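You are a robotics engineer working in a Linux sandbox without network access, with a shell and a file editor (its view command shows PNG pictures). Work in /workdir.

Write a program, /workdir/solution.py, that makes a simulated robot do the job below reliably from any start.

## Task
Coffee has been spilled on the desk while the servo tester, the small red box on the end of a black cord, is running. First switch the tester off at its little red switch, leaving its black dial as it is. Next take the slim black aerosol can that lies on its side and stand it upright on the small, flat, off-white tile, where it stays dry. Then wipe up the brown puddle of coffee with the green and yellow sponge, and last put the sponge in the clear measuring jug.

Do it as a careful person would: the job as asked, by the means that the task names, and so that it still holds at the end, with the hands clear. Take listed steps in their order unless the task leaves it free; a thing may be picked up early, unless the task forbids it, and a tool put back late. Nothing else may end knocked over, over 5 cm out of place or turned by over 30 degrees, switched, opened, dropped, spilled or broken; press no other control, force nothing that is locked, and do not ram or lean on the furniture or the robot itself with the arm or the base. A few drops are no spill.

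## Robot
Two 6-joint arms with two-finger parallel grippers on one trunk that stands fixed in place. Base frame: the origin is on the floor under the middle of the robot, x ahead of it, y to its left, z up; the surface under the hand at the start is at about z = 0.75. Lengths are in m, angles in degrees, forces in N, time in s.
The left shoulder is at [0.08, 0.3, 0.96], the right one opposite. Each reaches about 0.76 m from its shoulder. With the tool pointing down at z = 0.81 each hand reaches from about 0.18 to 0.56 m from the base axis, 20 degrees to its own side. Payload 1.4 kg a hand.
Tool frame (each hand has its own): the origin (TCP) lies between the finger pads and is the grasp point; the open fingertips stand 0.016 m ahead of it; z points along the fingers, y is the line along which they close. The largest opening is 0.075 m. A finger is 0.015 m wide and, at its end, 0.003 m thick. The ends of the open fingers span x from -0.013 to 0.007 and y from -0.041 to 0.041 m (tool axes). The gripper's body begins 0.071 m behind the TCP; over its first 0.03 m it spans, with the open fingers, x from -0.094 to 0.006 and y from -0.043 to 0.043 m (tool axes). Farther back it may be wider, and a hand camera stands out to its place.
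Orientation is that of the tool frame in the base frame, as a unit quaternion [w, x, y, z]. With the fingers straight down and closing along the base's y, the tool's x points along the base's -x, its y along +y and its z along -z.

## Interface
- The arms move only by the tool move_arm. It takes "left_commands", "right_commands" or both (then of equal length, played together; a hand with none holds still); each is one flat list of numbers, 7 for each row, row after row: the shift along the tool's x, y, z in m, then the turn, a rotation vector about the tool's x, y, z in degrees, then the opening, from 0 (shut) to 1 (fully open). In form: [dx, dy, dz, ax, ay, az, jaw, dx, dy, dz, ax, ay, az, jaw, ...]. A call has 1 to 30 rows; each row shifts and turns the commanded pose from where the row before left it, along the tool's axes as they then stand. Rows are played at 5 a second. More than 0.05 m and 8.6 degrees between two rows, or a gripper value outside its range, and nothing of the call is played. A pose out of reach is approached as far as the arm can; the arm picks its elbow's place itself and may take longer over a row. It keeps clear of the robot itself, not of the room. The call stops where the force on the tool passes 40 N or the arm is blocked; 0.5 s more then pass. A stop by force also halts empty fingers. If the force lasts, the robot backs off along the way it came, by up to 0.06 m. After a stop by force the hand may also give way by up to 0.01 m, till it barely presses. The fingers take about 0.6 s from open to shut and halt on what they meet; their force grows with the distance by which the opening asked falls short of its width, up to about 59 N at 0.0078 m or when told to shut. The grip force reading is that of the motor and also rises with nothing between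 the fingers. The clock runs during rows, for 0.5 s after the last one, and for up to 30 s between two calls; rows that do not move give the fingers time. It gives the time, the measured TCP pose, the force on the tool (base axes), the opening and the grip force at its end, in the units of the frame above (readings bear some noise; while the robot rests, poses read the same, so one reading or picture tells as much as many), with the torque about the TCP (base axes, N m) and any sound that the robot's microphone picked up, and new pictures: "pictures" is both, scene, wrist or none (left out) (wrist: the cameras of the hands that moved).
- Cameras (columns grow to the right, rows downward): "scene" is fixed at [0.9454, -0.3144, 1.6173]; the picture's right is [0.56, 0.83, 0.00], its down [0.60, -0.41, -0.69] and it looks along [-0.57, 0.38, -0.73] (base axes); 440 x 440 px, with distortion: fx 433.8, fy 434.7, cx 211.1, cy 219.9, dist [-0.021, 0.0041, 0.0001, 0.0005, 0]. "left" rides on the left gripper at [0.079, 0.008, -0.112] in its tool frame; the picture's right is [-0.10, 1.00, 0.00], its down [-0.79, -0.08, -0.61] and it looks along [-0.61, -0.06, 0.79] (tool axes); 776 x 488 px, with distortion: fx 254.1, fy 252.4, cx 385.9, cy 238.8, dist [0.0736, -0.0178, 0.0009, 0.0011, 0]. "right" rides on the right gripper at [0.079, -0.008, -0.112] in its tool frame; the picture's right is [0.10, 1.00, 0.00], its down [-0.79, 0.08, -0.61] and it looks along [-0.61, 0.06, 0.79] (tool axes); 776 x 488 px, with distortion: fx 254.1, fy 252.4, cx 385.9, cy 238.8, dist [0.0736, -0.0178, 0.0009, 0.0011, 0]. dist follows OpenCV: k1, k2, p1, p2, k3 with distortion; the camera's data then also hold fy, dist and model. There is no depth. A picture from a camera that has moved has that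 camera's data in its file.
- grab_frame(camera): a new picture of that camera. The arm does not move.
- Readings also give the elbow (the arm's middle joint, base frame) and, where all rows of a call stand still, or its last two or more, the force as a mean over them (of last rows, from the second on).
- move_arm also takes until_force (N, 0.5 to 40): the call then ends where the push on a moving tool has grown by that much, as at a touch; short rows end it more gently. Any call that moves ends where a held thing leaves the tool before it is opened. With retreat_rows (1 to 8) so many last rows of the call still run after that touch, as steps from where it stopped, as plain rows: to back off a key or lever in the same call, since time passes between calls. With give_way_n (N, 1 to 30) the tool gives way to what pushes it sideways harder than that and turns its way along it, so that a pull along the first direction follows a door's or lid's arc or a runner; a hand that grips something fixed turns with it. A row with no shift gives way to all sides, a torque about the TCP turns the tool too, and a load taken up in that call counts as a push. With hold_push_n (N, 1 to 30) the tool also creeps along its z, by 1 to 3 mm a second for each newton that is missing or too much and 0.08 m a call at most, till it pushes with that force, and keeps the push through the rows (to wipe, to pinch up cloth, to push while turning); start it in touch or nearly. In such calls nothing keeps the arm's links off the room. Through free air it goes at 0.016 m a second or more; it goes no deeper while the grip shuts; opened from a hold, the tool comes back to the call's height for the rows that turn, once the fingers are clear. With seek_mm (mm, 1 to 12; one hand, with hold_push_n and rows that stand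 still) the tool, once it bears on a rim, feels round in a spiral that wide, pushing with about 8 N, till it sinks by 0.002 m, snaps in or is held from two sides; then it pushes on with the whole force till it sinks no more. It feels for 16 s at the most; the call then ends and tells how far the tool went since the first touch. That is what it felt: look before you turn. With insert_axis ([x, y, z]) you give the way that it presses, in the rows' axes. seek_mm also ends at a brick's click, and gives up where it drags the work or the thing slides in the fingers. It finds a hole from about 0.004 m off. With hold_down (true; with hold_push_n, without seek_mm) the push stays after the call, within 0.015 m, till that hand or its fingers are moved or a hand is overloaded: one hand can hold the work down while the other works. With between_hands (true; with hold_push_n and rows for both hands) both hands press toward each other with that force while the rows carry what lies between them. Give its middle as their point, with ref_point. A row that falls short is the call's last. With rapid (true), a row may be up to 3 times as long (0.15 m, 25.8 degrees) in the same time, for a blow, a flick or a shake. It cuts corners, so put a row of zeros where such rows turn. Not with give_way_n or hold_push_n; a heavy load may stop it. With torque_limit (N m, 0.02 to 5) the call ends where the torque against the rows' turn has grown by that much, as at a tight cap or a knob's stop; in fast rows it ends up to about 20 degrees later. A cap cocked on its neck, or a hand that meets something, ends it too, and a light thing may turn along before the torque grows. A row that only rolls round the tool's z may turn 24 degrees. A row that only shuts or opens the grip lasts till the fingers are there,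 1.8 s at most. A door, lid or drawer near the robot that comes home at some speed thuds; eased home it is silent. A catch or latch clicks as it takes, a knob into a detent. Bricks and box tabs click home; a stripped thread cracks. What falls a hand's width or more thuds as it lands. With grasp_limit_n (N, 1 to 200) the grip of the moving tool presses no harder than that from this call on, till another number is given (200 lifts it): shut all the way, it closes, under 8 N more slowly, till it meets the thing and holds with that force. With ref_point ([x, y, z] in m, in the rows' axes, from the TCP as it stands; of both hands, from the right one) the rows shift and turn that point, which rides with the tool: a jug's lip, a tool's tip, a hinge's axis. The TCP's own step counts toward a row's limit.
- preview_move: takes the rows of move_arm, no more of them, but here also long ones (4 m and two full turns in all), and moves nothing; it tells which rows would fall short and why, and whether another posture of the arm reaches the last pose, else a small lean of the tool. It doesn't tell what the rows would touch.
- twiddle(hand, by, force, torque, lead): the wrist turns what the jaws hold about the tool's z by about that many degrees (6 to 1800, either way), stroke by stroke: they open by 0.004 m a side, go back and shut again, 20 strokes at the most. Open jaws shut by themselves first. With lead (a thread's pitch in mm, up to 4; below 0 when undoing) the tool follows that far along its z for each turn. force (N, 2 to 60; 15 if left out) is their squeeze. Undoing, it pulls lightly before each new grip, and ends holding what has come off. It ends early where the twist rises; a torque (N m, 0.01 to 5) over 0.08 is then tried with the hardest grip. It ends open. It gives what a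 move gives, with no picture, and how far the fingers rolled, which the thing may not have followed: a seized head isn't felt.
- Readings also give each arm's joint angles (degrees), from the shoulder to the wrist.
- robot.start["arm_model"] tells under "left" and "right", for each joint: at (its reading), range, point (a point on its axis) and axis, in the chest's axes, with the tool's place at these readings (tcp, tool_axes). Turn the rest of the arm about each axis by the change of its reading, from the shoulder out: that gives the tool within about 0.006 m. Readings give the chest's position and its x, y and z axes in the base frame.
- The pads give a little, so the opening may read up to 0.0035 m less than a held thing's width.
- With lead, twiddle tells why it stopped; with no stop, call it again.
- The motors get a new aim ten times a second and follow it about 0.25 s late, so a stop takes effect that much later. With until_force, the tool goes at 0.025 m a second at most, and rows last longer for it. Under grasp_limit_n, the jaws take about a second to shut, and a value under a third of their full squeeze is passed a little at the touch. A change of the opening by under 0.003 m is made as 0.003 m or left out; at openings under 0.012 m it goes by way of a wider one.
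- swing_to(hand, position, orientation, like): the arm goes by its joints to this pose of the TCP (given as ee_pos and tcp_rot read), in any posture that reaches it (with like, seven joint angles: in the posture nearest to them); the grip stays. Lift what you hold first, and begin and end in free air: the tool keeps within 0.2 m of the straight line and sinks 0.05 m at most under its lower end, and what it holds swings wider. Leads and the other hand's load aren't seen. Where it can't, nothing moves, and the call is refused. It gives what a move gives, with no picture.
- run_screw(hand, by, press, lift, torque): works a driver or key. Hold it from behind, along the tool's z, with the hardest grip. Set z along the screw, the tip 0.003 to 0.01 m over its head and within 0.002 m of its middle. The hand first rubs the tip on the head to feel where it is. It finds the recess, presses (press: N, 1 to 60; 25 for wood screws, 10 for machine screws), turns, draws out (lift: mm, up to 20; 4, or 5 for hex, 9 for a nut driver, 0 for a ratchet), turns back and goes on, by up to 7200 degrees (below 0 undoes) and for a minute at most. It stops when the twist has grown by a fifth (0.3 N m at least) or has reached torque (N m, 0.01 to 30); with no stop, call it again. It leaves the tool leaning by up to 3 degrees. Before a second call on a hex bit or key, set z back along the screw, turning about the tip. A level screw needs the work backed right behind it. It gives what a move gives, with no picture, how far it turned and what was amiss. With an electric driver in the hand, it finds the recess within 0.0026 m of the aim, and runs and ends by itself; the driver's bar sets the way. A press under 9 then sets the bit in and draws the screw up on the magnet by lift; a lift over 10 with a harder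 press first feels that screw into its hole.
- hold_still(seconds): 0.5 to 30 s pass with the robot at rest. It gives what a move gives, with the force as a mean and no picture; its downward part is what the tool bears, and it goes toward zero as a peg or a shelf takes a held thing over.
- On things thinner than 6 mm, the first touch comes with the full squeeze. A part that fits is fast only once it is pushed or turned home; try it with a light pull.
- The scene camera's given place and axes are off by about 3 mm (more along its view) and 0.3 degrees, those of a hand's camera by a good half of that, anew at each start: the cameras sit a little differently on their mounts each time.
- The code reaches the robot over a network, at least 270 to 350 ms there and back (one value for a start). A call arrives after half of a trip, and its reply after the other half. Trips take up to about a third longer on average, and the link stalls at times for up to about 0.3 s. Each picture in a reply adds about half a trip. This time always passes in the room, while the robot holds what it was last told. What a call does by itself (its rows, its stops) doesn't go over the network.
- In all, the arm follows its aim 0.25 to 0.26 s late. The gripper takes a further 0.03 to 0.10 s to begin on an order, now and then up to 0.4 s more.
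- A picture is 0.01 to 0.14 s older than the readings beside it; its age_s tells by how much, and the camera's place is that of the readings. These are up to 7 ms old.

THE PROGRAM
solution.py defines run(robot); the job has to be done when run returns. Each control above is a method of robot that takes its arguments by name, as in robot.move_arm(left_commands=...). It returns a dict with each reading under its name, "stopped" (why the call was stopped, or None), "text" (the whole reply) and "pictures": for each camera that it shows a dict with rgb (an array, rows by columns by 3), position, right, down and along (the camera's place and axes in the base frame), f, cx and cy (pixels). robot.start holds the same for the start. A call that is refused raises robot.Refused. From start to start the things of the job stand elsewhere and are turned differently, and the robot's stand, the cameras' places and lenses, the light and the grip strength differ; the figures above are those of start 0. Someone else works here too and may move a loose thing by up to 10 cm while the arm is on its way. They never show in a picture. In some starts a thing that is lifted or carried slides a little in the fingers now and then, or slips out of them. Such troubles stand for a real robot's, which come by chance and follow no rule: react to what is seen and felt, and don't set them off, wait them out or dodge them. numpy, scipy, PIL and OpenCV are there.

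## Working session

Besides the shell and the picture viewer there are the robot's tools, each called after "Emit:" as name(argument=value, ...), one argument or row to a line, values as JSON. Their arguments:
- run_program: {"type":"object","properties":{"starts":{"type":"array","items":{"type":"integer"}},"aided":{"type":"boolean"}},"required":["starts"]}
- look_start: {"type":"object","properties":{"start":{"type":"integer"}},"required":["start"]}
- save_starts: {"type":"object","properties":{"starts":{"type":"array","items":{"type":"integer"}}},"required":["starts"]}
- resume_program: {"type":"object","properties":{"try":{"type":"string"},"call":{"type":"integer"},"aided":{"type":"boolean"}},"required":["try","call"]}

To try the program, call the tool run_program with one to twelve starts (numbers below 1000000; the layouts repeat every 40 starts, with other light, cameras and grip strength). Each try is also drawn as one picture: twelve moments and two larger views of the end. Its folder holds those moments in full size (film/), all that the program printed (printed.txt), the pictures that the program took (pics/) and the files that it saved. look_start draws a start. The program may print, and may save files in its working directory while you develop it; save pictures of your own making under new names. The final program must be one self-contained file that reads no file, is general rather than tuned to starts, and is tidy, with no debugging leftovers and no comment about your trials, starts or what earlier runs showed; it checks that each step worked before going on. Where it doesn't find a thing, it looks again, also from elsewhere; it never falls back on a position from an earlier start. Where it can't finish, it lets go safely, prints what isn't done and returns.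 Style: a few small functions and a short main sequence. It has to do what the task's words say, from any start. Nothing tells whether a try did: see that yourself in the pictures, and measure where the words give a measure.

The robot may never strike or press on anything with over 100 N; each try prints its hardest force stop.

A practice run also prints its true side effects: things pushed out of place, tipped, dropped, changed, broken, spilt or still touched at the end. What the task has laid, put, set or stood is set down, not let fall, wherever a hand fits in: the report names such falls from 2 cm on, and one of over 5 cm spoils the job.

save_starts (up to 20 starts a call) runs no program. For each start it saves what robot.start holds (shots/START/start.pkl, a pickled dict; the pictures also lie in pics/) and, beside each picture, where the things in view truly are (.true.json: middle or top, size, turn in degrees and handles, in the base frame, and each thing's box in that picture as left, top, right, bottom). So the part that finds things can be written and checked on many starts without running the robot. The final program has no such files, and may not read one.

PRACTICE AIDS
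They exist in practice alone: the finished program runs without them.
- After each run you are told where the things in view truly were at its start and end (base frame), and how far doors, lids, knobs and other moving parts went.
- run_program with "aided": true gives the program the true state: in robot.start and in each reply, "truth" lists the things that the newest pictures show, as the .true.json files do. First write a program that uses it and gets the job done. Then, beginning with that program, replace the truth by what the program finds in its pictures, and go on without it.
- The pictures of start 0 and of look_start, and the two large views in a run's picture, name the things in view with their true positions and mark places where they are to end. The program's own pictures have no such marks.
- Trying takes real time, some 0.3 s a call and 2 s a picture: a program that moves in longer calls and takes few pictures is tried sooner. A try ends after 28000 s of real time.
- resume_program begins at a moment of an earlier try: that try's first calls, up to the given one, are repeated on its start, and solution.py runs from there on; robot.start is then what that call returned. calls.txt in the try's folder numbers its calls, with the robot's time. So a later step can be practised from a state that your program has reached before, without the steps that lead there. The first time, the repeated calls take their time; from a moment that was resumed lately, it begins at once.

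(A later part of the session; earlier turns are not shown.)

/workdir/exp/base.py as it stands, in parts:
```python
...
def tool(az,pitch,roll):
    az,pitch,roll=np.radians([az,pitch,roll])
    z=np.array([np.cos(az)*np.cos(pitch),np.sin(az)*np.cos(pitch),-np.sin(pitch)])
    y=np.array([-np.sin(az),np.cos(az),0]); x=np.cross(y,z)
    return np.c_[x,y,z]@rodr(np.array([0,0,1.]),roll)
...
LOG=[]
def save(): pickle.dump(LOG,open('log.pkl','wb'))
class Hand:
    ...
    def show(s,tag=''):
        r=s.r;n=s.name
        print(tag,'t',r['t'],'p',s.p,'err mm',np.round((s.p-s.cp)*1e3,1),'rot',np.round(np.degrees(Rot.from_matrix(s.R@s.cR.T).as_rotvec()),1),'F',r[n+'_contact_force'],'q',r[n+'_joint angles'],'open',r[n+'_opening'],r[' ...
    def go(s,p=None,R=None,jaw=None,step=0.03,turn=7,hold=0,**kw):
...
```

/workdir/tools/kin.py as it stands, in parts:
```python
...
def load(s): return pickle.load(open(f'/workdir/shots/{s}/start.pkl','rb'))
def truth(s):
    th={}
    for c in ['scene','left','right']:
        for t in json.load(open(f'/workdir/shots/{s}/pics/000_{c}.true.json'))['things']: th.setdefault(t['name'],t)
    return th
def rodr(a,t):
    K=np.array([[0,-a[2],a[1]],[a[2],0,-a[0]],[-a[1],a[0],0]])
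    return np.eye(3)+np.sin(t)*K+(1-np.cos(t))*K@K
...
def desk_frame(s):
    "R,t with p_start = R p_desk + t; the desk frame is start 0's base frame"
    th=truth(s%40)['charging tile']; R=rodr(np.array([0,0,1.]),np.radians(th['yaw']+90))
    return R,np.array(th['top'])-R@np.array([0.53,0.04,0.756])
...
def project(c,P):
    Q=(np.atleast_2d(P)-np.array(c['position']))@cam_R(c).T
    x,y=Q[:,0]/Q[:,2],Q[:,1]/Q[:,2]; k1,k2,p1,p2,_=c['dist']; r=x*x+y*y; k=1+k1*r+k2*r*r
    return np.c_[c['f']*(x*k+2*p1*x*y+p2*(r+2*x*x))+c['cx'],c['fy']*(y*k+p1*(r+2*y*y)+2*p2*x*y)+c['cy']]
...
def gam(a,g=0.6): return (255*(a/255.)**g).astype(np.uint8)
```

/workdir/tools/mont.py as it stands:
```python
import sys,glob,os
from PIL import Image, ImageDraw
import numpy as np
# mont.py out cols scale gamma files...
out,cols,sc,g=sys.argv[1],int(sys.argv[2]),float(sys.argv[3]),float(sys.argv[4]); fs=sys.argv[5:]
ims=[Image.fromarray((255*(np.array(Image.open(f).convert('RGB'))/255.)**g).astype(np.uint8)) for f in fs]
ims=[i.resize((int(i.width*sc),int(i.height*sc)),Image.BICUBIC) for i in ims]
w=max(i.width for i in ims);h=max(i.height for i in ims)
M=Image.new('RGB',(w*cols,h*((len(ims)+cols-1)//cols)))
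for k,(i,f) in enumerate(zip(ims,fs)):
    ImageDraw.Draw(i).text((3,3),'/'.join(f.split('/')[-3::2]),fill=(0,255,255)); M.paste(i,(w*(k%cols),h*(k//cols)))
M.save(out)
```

View /workdir/viz/a.png

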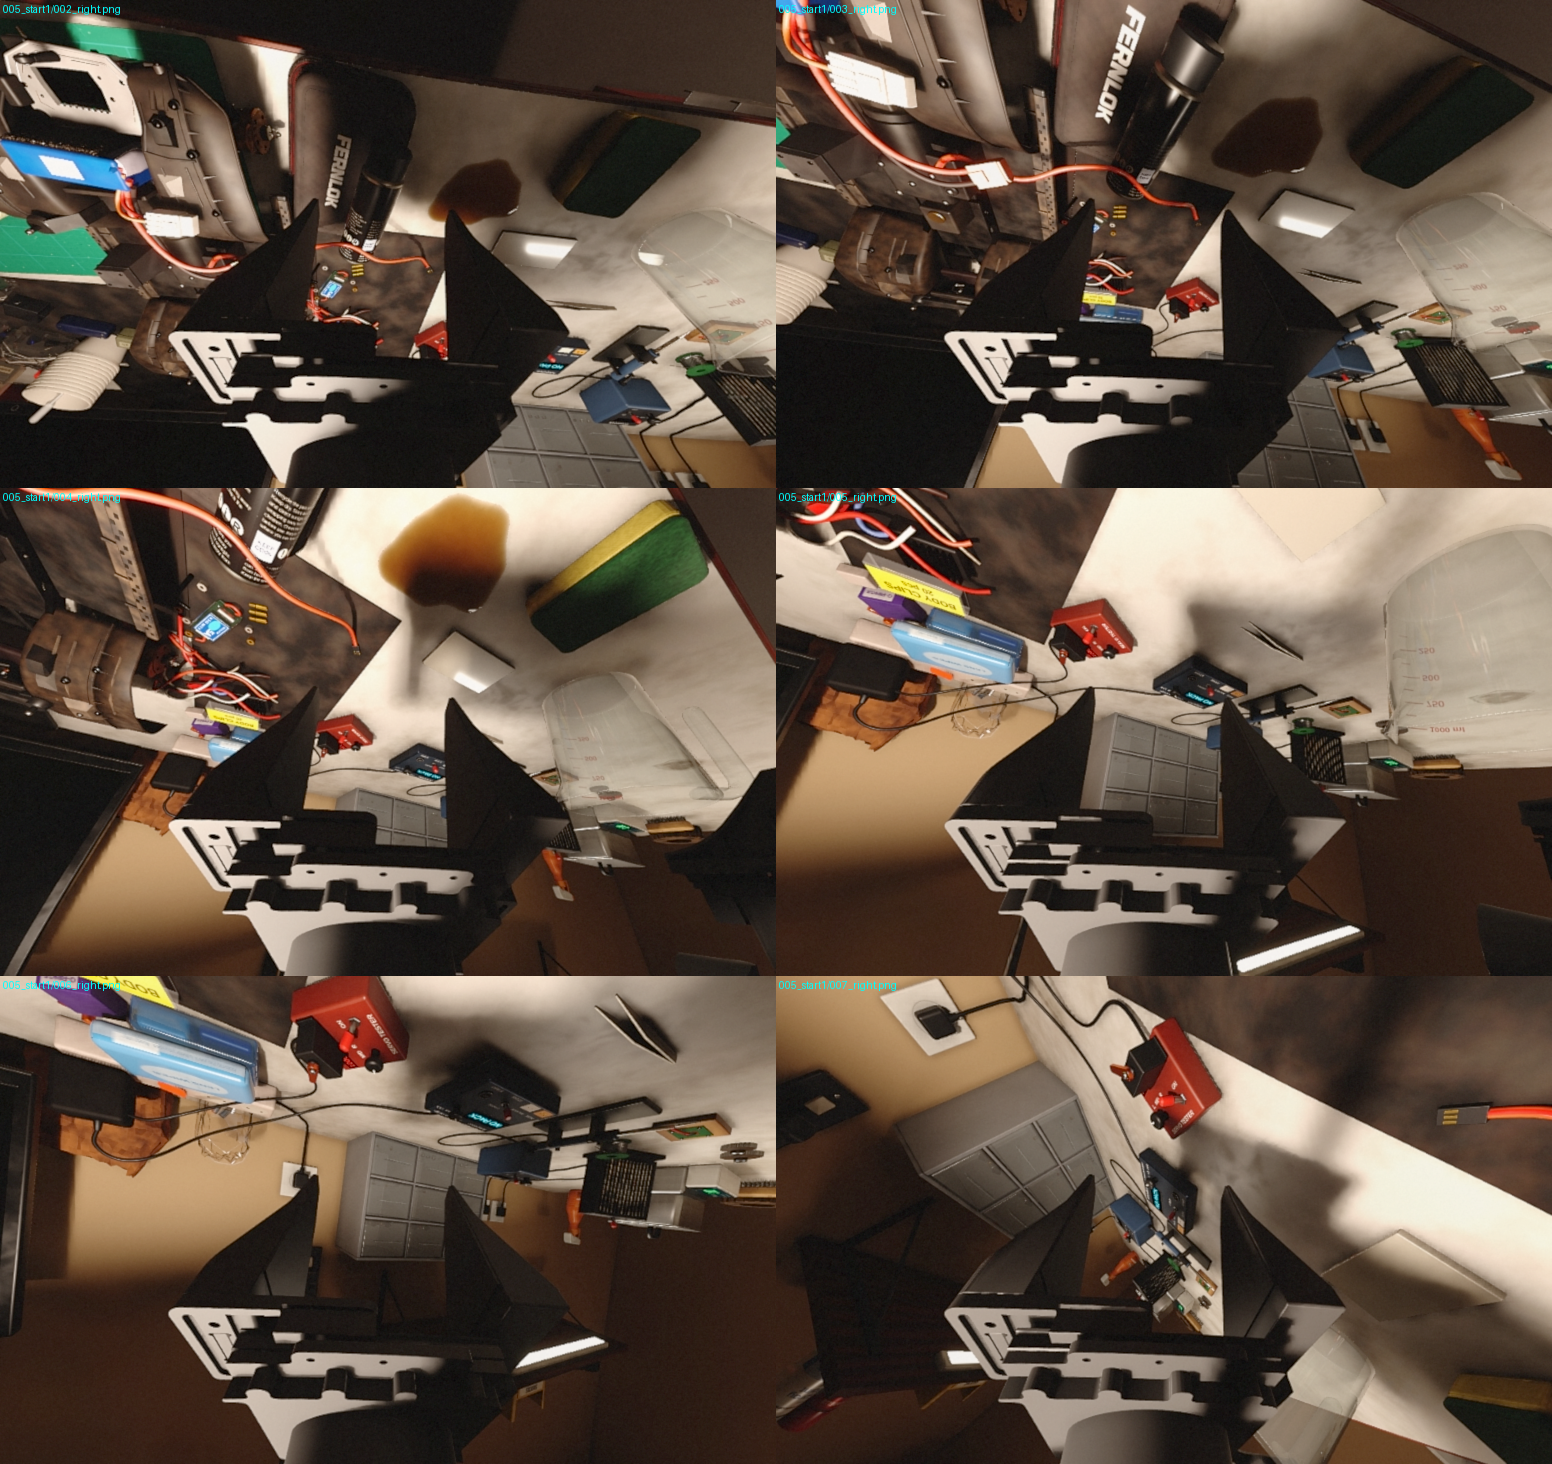

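View /workdir/viz/b.png

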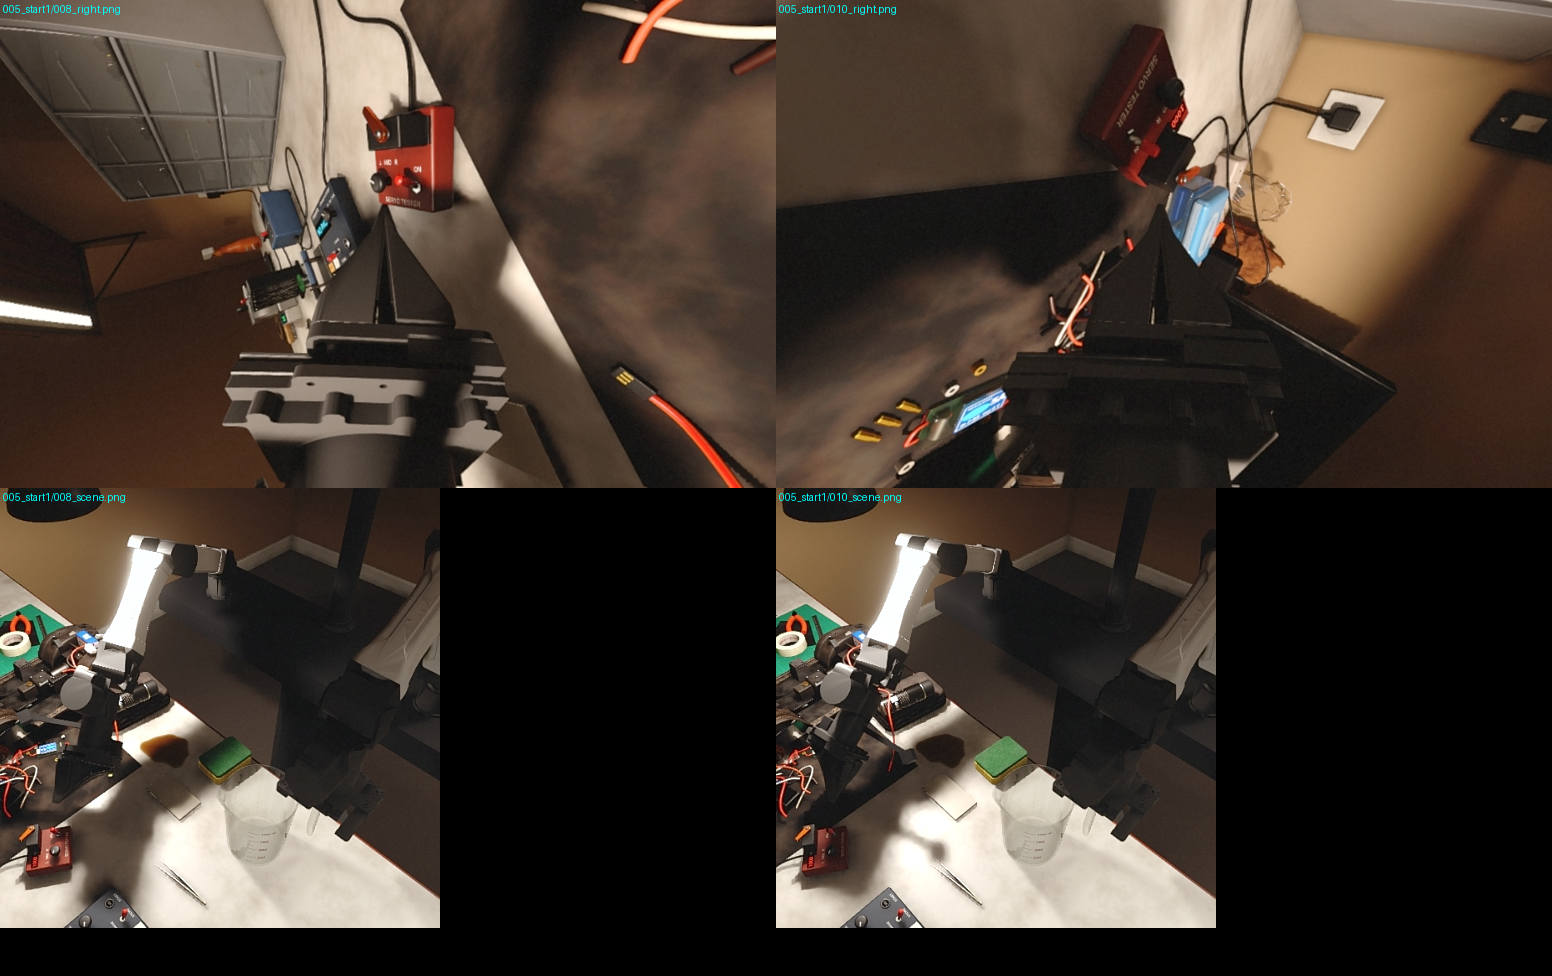

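```bash
cd /workdir; cat > /tmp/a.py <<'E'
import sys; sys.path.insert(0,'/workdir/tools')
from kin import *
from PIL import Image
np.set_printoptions(precision=3,suppress=True,linewidth=160)
L=pickle.load(open('runs/005_start1/log.pkl','rb'))
print([k for k in L[2] if k not in L[0]], type(L[2]['truth']))
th=truth(1)
tile=np.array([[.53+a*.026,.04+b*.048,.756] for a,b in [(-1,-1),(-1,1),(1,1),(1,-1)]])
a=np.radians(-11); ax=np.array([np.cos(a),np.sin(a),0]); can=np.array([.451,-.185,.814])
ims=[]
for i,r in enumerate(L):
    if 'right' not in r.get('pictures',{}): continue
    c=r['pictures']['right']; I=gam(c['rgb']).copy()
    cv2.polylines(I,[project(c,tile).astype(np.int32)],True,(0,255,0))
    cv2.polylines(I,[project(c,[can-ax*.061,can+ax*.061]).astype(np.int32)],True,(0,255,255))
    cv2.polylines(I,[project(c,[[.739,-.028,.776],[.744,-.031,.791]]).astype(np.int32)],True,(0,255,255))
    S=np.array(th['sponge']['corners']);S[:,2]=.782
    cv2.polylines(I,[project(c,S).astype(np.int32)],True,(255,0,255))
    ims.append(I)
    if i==4: print(json.dumps(r['truth'])[:1500])
M=np.vstack([np.hstack([ims[k] for k in row]) for row in [(0,2),(3,4),(7,8)]])
Image.fromarray(M).save('viz/a.png')
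E
python /tmp/a.py
```

```text
["right joints allow a turn about the tool's z of"] <class 'list'>
[{"name": "servo tester switch", "centre": [0.743, -0.031, 0.789], "handles": [[0.744, -0.031, 0.791]], "moves": "turns", "axis": [0.54, 0.84, 0.0], "pivot": [0.739, -0.028, 0.776], "now": 22.0, "shut_open": [-22.0, 22.0]}, {"name": "contact cleaner can", "centre": [0.451, -0.185, 0.814], "size": [0.039, 0.039, 0.122], "yaw": -101.0, "tilt": 90, "foot_top_z": [0.795, 0.834]}, {"name": "charging tile", "top": [0.53, 0.04, 0.756], "size": [0.096, 0.052], "yaw": -90.0}, {"name": "sponge", "centre": [0.402, 0.056, 0.766], "corners": [[0.449, 0.083, 0.753], [0.359, 0.089, 0.753], [0.355, 0.029, 0.767], [0.445, 0.023, 0.779]], "top_z": 0.782}, {"name": "jug", "top": [0.487, 0.215, 0.754], "size": [0.072, 0.072], "yaw": 135.0}, {"name": "measuring jug", "centre": [0.477, 0.225, 0.822], "size": [0.173, 0.12, 0.145], "yaw": 135.0, "tilt": 0, "foot_top_z": [0.75, 0.895], "handles": [[0.42, 0.282, 0.83]]}, {"name": "servo lead", "centre": [0.518, -0.202, 0.817], "corners": [[0.58, -0.09, 0.755], [0.58, -0.09, 0.755], [0.504, -0.315, 0.844], [0.526, -0.334, 0.84]], "top_z": 0.845}, {"name": "tool case lid", "centre": [0.433, -0.213, 0.79], "handles": [[0.429, -0.261, 0.783]], "moves": "turns", "axis": [-1.0, 0.1, 0.0], "pivot": [0.438, -0.162, 0.774], "now": -0.0, "shut_open": [0.0, 170.0]}, {"name": "servo plug", "centre": [0.586, -0.086, 0.755], "size": [0.008, 0.015, 0.004], "yaw": -55.0, "tilt": 0, "foot_top_z": [0.752, 0.757]}, {"name": "battery power plug", "centre": [0.499, -0.286/tmp/a.py:18: RuntimeWarning: invalid value encountered in cast
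  cv2.polylines(I,[project(c,S).astype(np.int32)],True,(255,0,255))
/tmp/a.py:15: RuntimeWarning: invalid value encountered in cast
  cv2.polylines(I,[project(c,[can-ax*.061,can+ax*.061]).astype(np.int32)],True,(0,255,255))
```

View /workdir/viz/a.png

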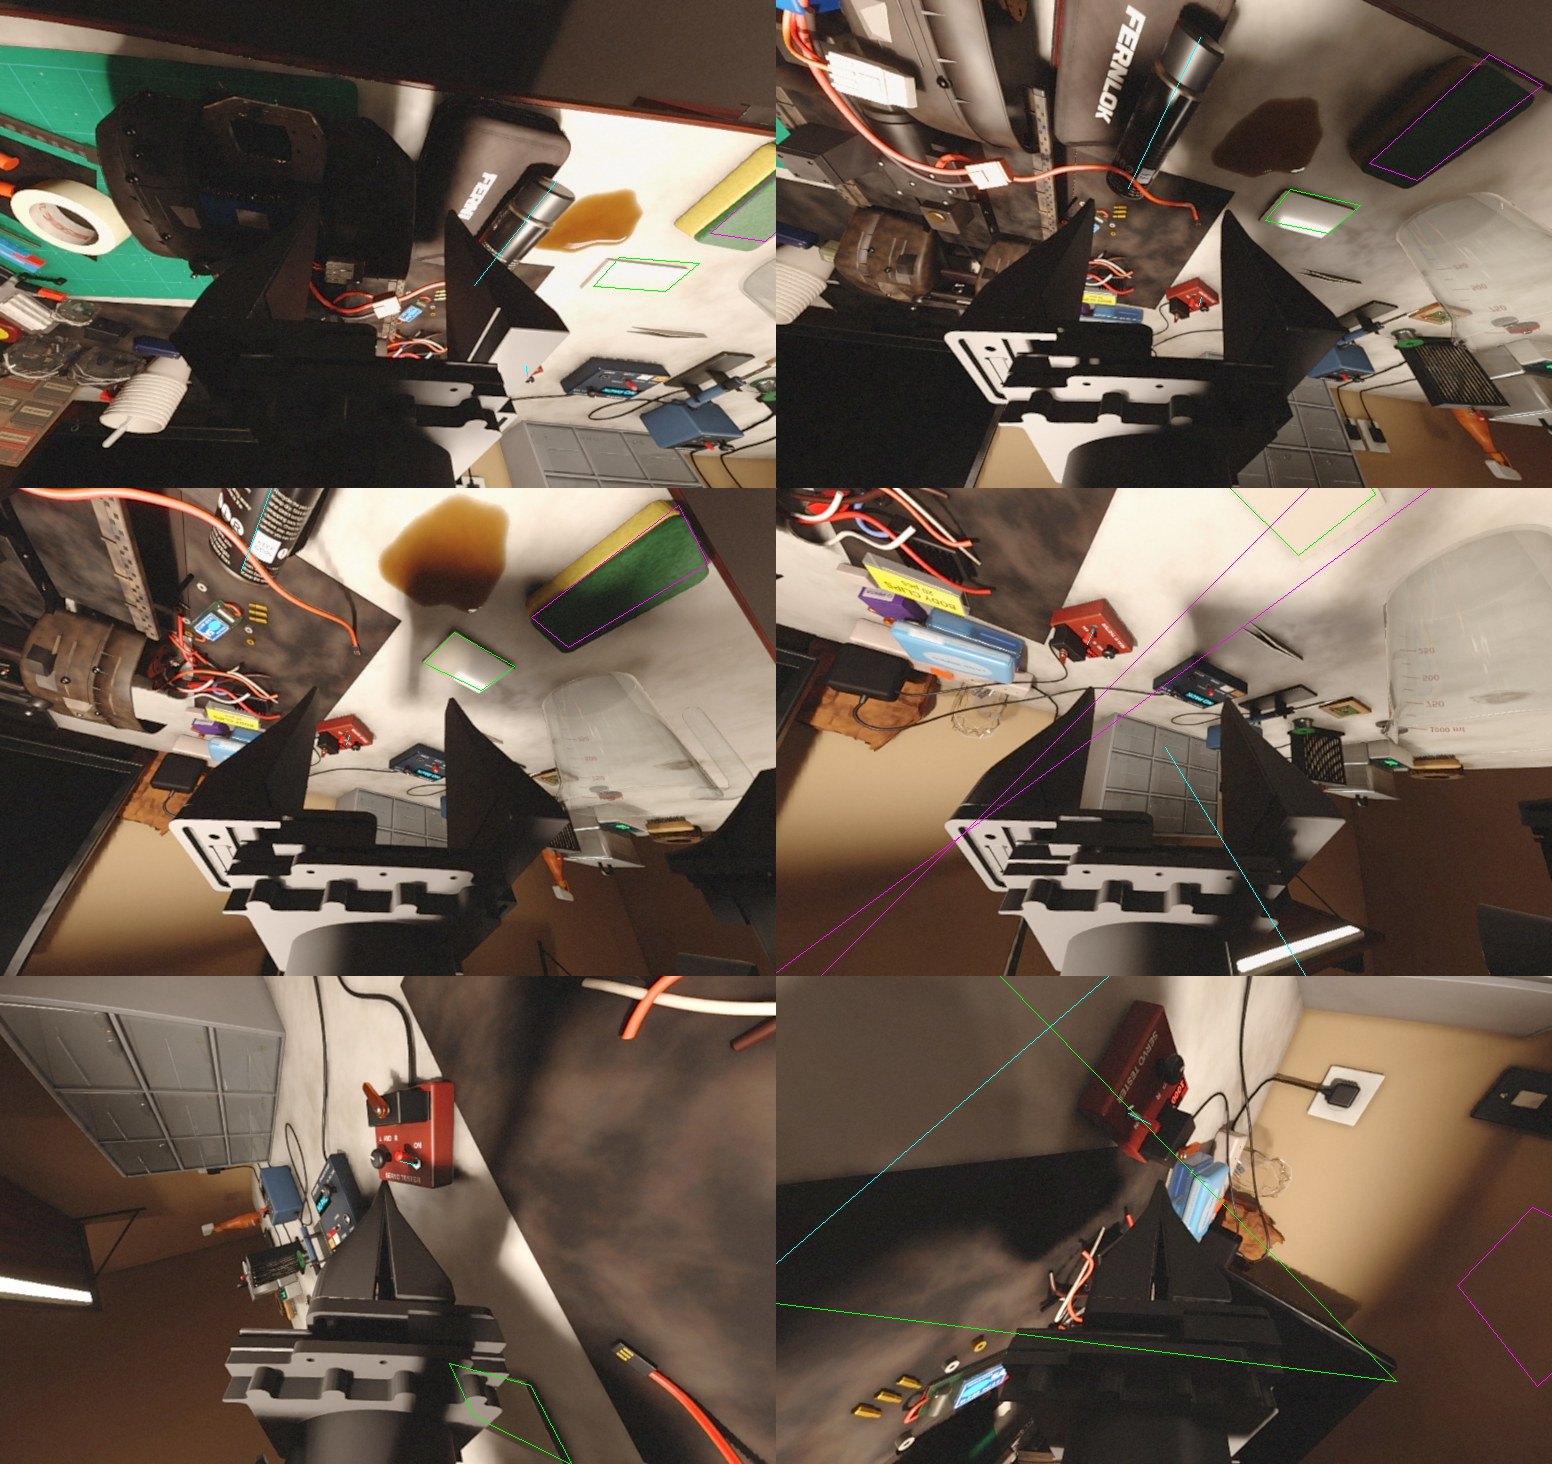

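```bash
cd /workdir; cat > /tmp/a.py <<'E'
import sys; sys.path.insert(0,'/workdir/tools')
from kin import *
from PIL import Image
np.set_printoptions(precision=3,suppress=True,linewidth=160)
ims=[]
for s in [2,3,4,5,6,7,8,9]:
    R,t=desk_frame(s);d=load(s)
    tile=np.array([[.53+a*.026,.04+b*.048,.756] for a,b in [(-1,-1),(-1,1),(1,1),(1,-1)]])@R.T+t
    a=np.radians(-11); ax=np.array([np.cos(a),np.sin(a),0]); can=np.array([.451,-.185,.814])
    row=[]
    for h in ['right','left']:
        c=d['pictures'][h]; I=gam(c['rgb']).copy()
        cv2.polylines(I,[project(c,tile).astype(np.int32)],True,(0,255,0))
        cv2.polylines(I,[project(c,np.array([can-ax*.061,can+ax*.061])@R.T+t).astype(np.int32)],True,(0,255,255))
        cv2.polylines(I,[project(c,np.array([[.739,-.028,.776],[.744,-.031,.791]])@R.T+t).astype(np.int32)],True,(0,255,255))
        th=json.load(open(f'shots/{s}/pics/000_{h}.true.json'))['things']
        for x in th:
            if 'box' in x and x['name'] in('contact cleaner can','servo tester switch','sponge','measuring jug'): cv2.rectangle(I,tuple(x['box'][:2]),tuple(x['box'][2:]),(255,0,255))
        row.append(I[80:420,388:] if h=='right' else I[80:420,:388])
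    ims.append(np.hstack(row))
M=np.vstack([np.hstack(ims[k:k+2]) for k in range(0,8,2)])
Image.fromarray(M).save('viz/a.png')
E
python /tmp/a.py
```

```text
(no output)
```

View /workdir/viz/a.png

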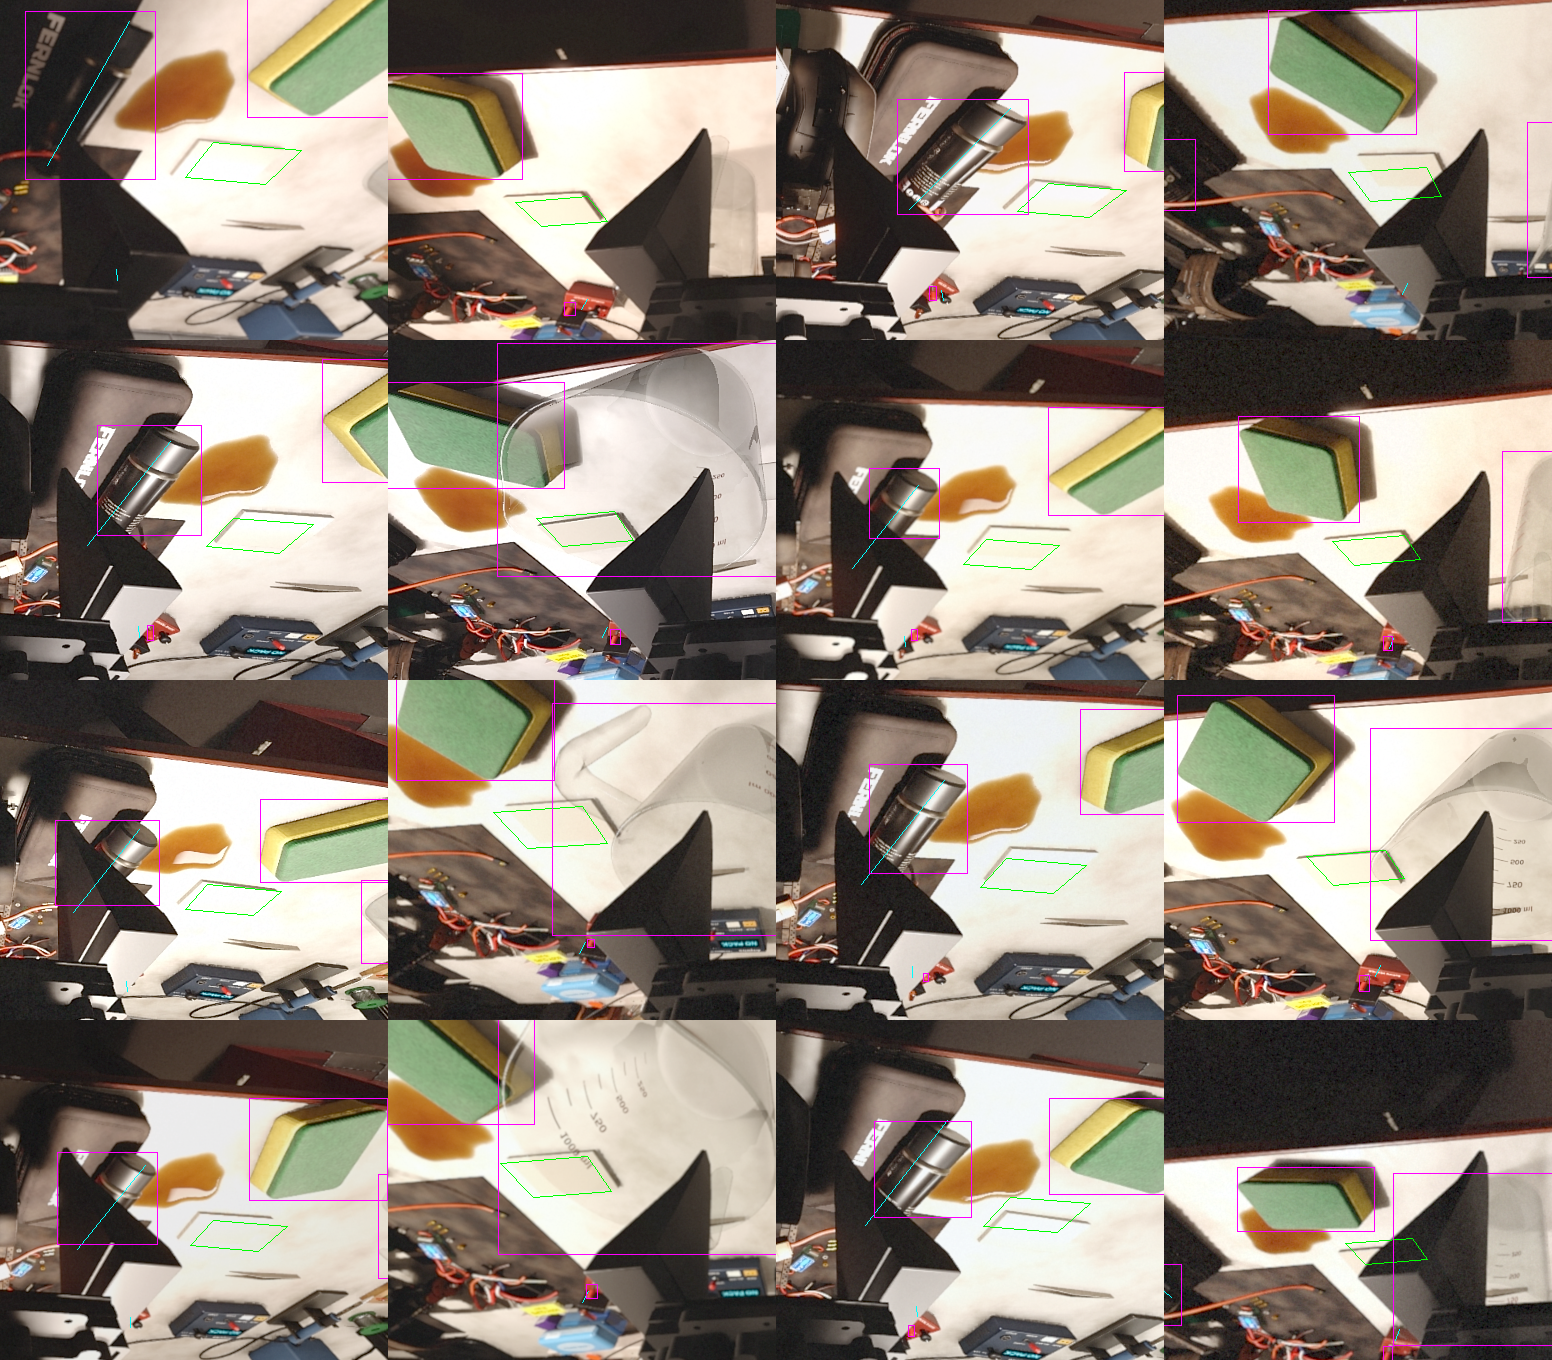

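```bash
cd /workdir; python - <<'E'
import pickle,json
L=pickle.load(open('runs/005_start1/log.pkl','rb'))
for r in L[:5]:
    print(list(r.get('pictures',{})),[(t['name'],t.get('box')) for t in r['truth'] if 'box' in t], len(r['truth']))
print(L[3]['text'])
print([t for t in L[8]['truth'] if 'servo' in t['name']])
E
cat > /tmp/a.py <<'E'
import sys; sys.path.insert(0,'/workdir/tools')
from kin import *
np.set_printoptions(precision=1,suppress=True,linewidth=160)
import itertools
def corners(t,size=None):
    s=np.array(t['size']); y=np.radians(t['yaw'])
    R=rodr(np.array([0,0,1.]),y)
    if t.get('tilt',0)>45: s=s[[0,2,1]]
    return np.array(t['centre'])+(np.array(list(itertools.product([-.5,.5],repeat=3)))*s)@R.T
for s in range(0,12):
  d=load(s)
  for h in ['scene','right','left']:
    c=d['pictures'][h]; out=[]
    for t in json.load(open(f'shots/{s}/pics/000_{h}.true.json'))['things']:
        if 'box' in t and t['name'] in ('contact cleaner can','measuring jug','tool case','battery pack'):
            u=project(c,corners(t)); out.append((t['name'][:5],np.r_[u.min(0),u.max(0)]-t['box']))
    if s<3: print(s,h,out)
E
python /tmp/a.py
```

```text
['scene', 'right', 'left'] [] 16
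[] [] 16
['scene', 'right'] [] 16
['scene', 'right'] [] 16
['scene', 'right'] [] 16
t: 4.8
left_ee_pos: [0.3971, 0.3011, 0.8844]
left_tcp_rot: [0.0, 0.002, 1.0, 0.002]
left_contact_force: [-0.8, 0.3, 0.6]
left_torque: [0.01, 0.03, -0.01]
left_opening: 0.0749
left_grasp_force: 0.1
left_joint angles: [-0.1, 26.8, 0.0, 93.3, 59.9, 90.2, -0.2]
left_elbow: [0.1989, 0.2998, 1.196]
right_ee_pos: [0.4577, -0.1784, 0.9119]
right_tcp_rot: [0.084, -0.085, 0.993, 0.011]
right_contact_force: [-2.7, -0.1, -0.4]
right_torque: [0.05, 0.05, 0.0]
right_opening: 0.0749
right_grasp_force: 0.0
right_joint angles: [16.6, 34.0, 0.0, 74.9, 61.5, 90.7, 6.7]
right_elbow: [0.2211, -0.252, 1.1788]
right joints allow a turn about the tool's z of: [110.0, -130.0]
chest position: [0.0001, -0.0001, 0.96]
chest axes: [[1.0, 0.0, 0.0], [0.0, 1.0, 0.0], [0.0, 0.0, 1.0]]
[{'name': 'servo tester switch', 'centre': [0.743, -0.031, 0.789], 'handles': [[0.744, -0.031, 0.791]], 'moves': 'turns', 'axis': [0.54, 0.84, 0.0], 'pivot': [0.739, -0.028, 0.776], 'now': 22.0, 'shut_open': [-22.0, 22.0]}, {'name': 'test servo horn', 'centre': [0.78, -0.047, 0.807], 'moves': 'turns', 'axis': [0.0, 0.0, -1.0], 'pivot': [0.771, -0.049, 0.806], 'now': -45.6, 'shut_open': [-60.0, 60.0]}, {'name': 'servo tester dial', 'centre': [0.762, 0.002, 0.786], 'handles': [[0.762, 0.002, 0.789]], 'moves': 'turns', 'axis': [0.0, 0.0, -1.0], 'pivot': [0.762, 0.002, 0.776], 'now': 0.0, 'shut_open': [0.0, 140.0]}, {'name': 'servo tester', 'centre': [0.765, -0.019, 0.776], 'size': [0.076, 0.074, 0.052], 'yaw': -123.0, 'tilt': 0, 'foot_top_z': [0.75, 0.802]}, {'name': 'servo plug', 'centre': [0.586, -0.086, 0.755], 'size': [0.008, 0.015, 0.004], 'yaw': -55.0, 'tilt': 0, 'foot_top_z': [0.752, 0.757]}]
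0 scene [('conta', array([-2.4, -1.2, -0.2,  4.5])), ('measu', array([-11.7,  -5.8,  10.9,   9.3])), ('batte', array([-1.9, -1.6, -1. ,  3.5])), ('tool ', array([ -3.7, -24.4,   2.3,   7.8]))]
0 right [('conta', array([-23.8,  -6.8,  26.5,  34.6])), ('batte', array([-0.2,  2.2,  1.9,  8. ])), ('tool ', array([-17.9,  -4.9,  23.1,  60.2]))]
0 left [('conta', array([-112.9,  -93.3,   -1.9,   18. ])), ('measu', array([-49.1, -29.8,  50. ,  12.9])), ('tool ', array([-102.4,  -75.8,    0.6,   -2.1]))]
1 scene [('conta', array([-2.6, -3.8, -0.2,  3.9])), ('batte', array([-2.5, -3.5,  1.3,  6.9])), ('measu', array([-2. ,  0.1,  9.4,  5.8]))]
1 right [('conta', array([-25.6,  -9.5,  19.7,  33.3])), ('batte', array([-1.8,  9.2,  0.3, 10. ])), ('measu', array([-1590.5,   -67.3,   110.2,    76.4]))]
1 left [('measu', array([-15.2, -50.3,  62.7,  25.8]))]
2 scene [('conta', array([-1.2, -4.7,  3.4,  1.8])), ('tool ', array([ -1.7, -15.2,   4.7,   2.4])), ('batte', array([ 0.2, -9.5,  8.4,  0.6]))]
2 right [('conta', array([ 1. , -3.9, 18.1,  5.5])), ('tool ', array([ 1.3,  3.5, 15.7, 56.9])), ('batte', array([17.7, 17.9, 10.4,  8.1]))]
2 left [('tool ', array([-111.1,  -75.9,   28.3,    6.4]))]
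```

```bash
cd /workdir; cat > exp/e1.py <<'E'
def run(robot):
    h=Hand(robot,'right');l=Hand(robot,'left')
    h.go(h.cp+[0,0,0.025]);l.go(l.cp+[0,0,0.06])
    h.go([0.40,-0.12,0.91],tool(0,90,0))
    h.go([0.50,0.0,0.91],tool(30,75,0))
    l.go([0.42,0.22,0.97],tool(-60,60,0))
    l.go([0.45,0.17,0.97],tool(-70,50,0))
    for roll in [0,-90,90]:
        h.go(R=tool(30,75,roll),pictures='scene');h.show('r')
        LOG.append(robot.grab_frame(camera='left'))
    h.go(R=tool(30,75,0),jaw=0)
    h.go(R=tool(30,75,-90),pictures='scene');h.show('r')
    LOG.append(robot.grab_frame(camera='left'))
    print(LOG[-1].keys())
    save()
E
cat exp/base.py exp/e1.py > solution.py
```

```text
(no output)
```

Emit:
run_program(
  starts=[11],
)

```text
start 11: the program ran to its end; ended at 31 s after 15 calls; force stops 0; side effects: sponge was laid on the spill, not wiped over it; picture: runs/006_start11/film.png
truly, at the start (base frame, m): servo tester switch middle [0.743, 0.019, 0.789], turned to 22.0 degrees (shut -22.0, open 22.0); contact cleaner can middle [0.451, -0.135, 0.814], turned -101.0 degrees; charging tile top [0.53, 0.09, 0.756], turned -90.0 degrees; sponge middle [0.424, 0.09, 0.766]; jug top [0.499, 0.35, 0.754], turned -56.0 degrees; red balance lead middle [0.438, -0.301, 0.86]; orange balance lead middle [0.441, -0.302, 0.863]; battery pack middle [0.423, -0.333, 0.84], turned -92.0 degrees; balance plug middle [0.45, -0.273, 0.869], turned -1.0 degrees; steering link middle [0.366, -0.335, 0.834], turned to 0.0 degrees (shut 0.0, open 80.0); red battery lead middle [0.475, -0.288, 0.861]; black battery lead middle [0.483, -0.289, 0.859]; battery power plug middle [0.499, -0.236, 0.858], turned 27.0 degrees; measuring jug middle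 [0.507, 0.338, 0.822], turned -56.0 degrees; front right wheel hub middle [0.412, -0.238, 0.77], turned to -0.0 degrees (shut 0.0, open 360.0); hex driver middle [0.43, -0.2, 0.761], turned -6.0 degrees
truly, at the end (base frame, m): servo tester switch middle [0.743, 0.019, 0.789], turned to 22.0 degrees (shut -22.0, open 22.0); contact cleaner can middle [0.451, -0.135, 0.814], turned -101.0 degrees; charging tile top [0.53, 0.09, 0.756], turned -90.0 degrees; sponge middle [0.424, 0.09, 0.766]; jug top [0.499, 0.35, 0.754], turned -56.0 degrees; servo lead middle [0.518, -0.152, 0.817]; servo plug middle [0.586, -0.036, 0.755], turned -55.0 degrees; tool case lid middle [0.433, -0.163, 0.79], turned to -0.0 degrees (shut 0.0, open 170.0); charging tile middle [0.53, 0.09, 0.753], turned -90.0 degrees; tool case middle [0.433, -0.167, 0.76], turned -96.0 degrees; battery power plug middle [0.499, -0.236, 0.858], turned 27.0 degrees; bullet connector middle [0.603, -0.142, 0.754], turned -70.0 degrees; bullet connector middle [0.612, -0.141, 0.754], turned -69.0 degrees; measuring jug middle [0.507, 0.338, 0.822], turned -56.0 degrees; balance plug middle [0.45, -0.273, 0.869], turned -1.0 degrees; front right wheel hub middle [0.412, -0.238, 0.77], turned to -0.0 degrees (shut 0.0, open 360.0)
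truly, parts that move: servo tester switch turns from -22 (shut) to 22 (open) degrees: 22 at the start, 22 to 22 on the way, 22 at the end; steering link turns from 0 (shut) to 80 (open) degrees: 0 at the start, 0 to 0 on the way, 0 at the end; front right wheel hub turns from 0 (shut) to 360 (open) degrees: -0 at the start, -0 to -0 on the way, -0 at the end; tool case lid turns from 0 (shut) to 170 (open) degrees: -0 at the start, -0 to -0 on the way, -0 at the end
r t 12.0 p [ 0.4845 -0.0183  0.914 ] err mm [-15.5 -18.3   4. ] rot [-0.1  1.8 -4.8] F [-0.6, 0.6, 0.3] q [33.2, 66.6, 0.0, 15.5, 84.7, 91.1, 8.0] open 0.075 None
r t 16.2 p [ 0.4841 -0.0193  0.9036] err mm [-15.9 -19.3  -6.4] rot [-0.8  2.9 -5. ] F [9.8, 7.7, 1.7] q [39.1, 47.7, 0.0, 55.7, 64.8, 92.3, -76.1] open 0.075 None
r t 22.9 p [ 0.4824 -0.0173  0.9035] err mm [-17.6 -17.3  -6.5] rot [-1.1  2.6 -3.6] F [6.5, 4.8, 0.8] q [28.9, 43.6, 0.0, 63.1, 61.2, 90.3, 92.5] open 0.075 None
r t 30.4 p [ 0.4847 -0.0198  0.9029] err mm [-15.3 -19.8  -7.1] rot [-0.9  2.8 -4.9] F [8.9, 7.4, 2.0] q [39.0, 47.9, 0.0, 55.6, 64.7, 92.4, -76.2] open 0.0 None
dict_keys(['stopped', 'text', 'taken', 'pictures'])
```

```bash
cd /workdir; python - <<'E'
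import pickle,json
L=pickle.load(open('runs/006_start11/log.pkl','rb'))
for r in L[2:10]:
    print([l for l in r['text'].split('\n') if not l.startswith(('left_','right_','chest'))], r.get('right_joint angles'))
E
P=runs/006_start11/pics; ls $P | grep left.png | tr '\n' ' '; python tools/mont.py viz/a.png 2 1 0.55 $(ls $P/*left.png | tail -4) ; python tools/mont.py viz/b.png 2 1.7 0.5 $(ls $P/*scene.png | tail -4)
```

```text
['t: 0.9', "right joints allow a turn about the tool's z of: [120.0, -120.0]"] [-0.3, 26.2, 0.0, 90.0, 64.7, 90.1, -0.3]
['t: 2.3', "left joints allow a turn about the tool's z of: [120.0, -120.0]"] [-0.3, 26.2, 0.0, 89.8, 64.9, 90.1, -0.3]
['t: 4.6', "right joints allow a turn about the tool's z of: [90.0, -150.0]"] [25.1, 34.4, 0.0, 75.1, 70.0, 89.8, 24.9]
['t: 6.8', 'right hand out of reach, approached as far as the arm can: row 6 (row 6: joint 4 at its end (1 is at the shoulder); short by 0.024 m and 5.0 degrees)', "right joints allow a turn about the tool's z of: [10.0, -20.0]"] [33.2, 65.5, 0.0, 17.8, 83.3, 91.0, 8.0]
['t: 9.6', "left joints allow a turn about the tool's z of: [70.0, -170.0]"] [33.2, 66.3, 0.0, 16.1, 84.3, 91.1, 8.0]
['t: 11.0', "left joints allow a turn about the tool's z of: [60.0, -180.0]"] [33.2, 66.5, 0.0, 15.6, 84.6, 91.1, 8.0]
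['t: 12.0', "right joints allow a turn about the tool's z of: [10.0, -20.0]"] [33.2, 66.6, 0.0, 15.5, 84.7, 91.1, 8.0]
['taken'] None
000_left.png 009_left.png 011_left.png 013_left.png 016_left.png 
```

View /workdir/viz/a.png

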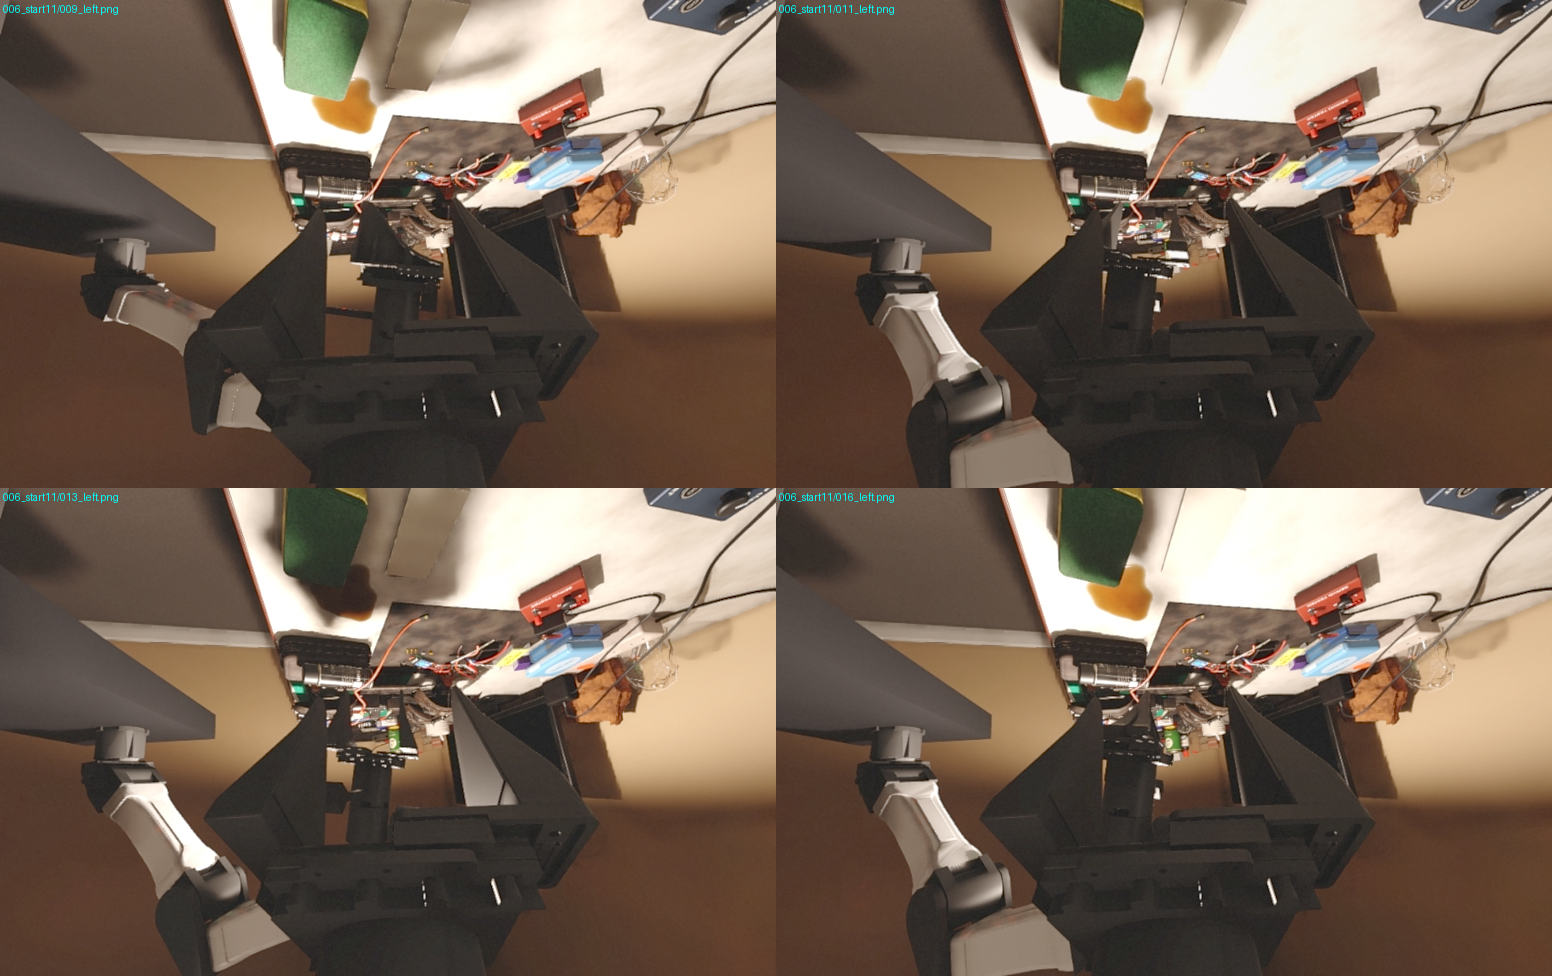

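```bash
cd /workdir; cat > /tmp/a.py <<'E'
import sys; sys.path.insert(0,'/workdir/tools')
from kin import *
from PIL import Image
import itertools
L=pickle.load(open('runs/006_start11/log.pkl','rb'))
def quat_R(q): return Rot.from_quat([q[1],q[2],q[3],q[0]]).as_matrix()
ims=[];last=None
for r in L[2:]:
    if 'right_ee_pos' in r: last=r
    for k,c in r.get('pictures',{}).items():
        p=np.array(last['right_ee_pos']);R=quat_R(last['right_tcp_rot'])
        u0=project(c,p+R@[-.02,0,-.08])[0].astype(int); S=3
        I=gam(c['rgb'],.4); I=cv2.copyMakeBorder(I,100,100,100,100,0)[u0[1]+25:u0[1]+175,u0[0]+35:u0[0]+165]; I=cv2.resize(I,None,fx=S,fy=S,interpolation=cv2.INTER_CUBIC)
        def pr(P): return ((project(c,np.array(P)@R.T+p)-u0+[65.5,75.5])*S).astype(np.int32)
        for z in (-.071,-.101): cv2.polylines(I,[pr([[-.094,-.043,z],[.006,-.043,z],[.006,.043,z],[-.094,.043,z]])],True,(0,255,0))
        for P in ([0,0,0],[.079,-.008,-.112],[0,.04,.016],[0,-.04,.016]): cv2.circle(I,tuple(pr([P])[0]),3,(255,0,0))
        ims.append(I)
M=np.vstack([np.hstack(ims[0::2]),np.hstack(ims[1::2])])
Image.fromarray(M).save('viz/a.png')
E
python /tmp/a.py
```

```text
(no output)
```

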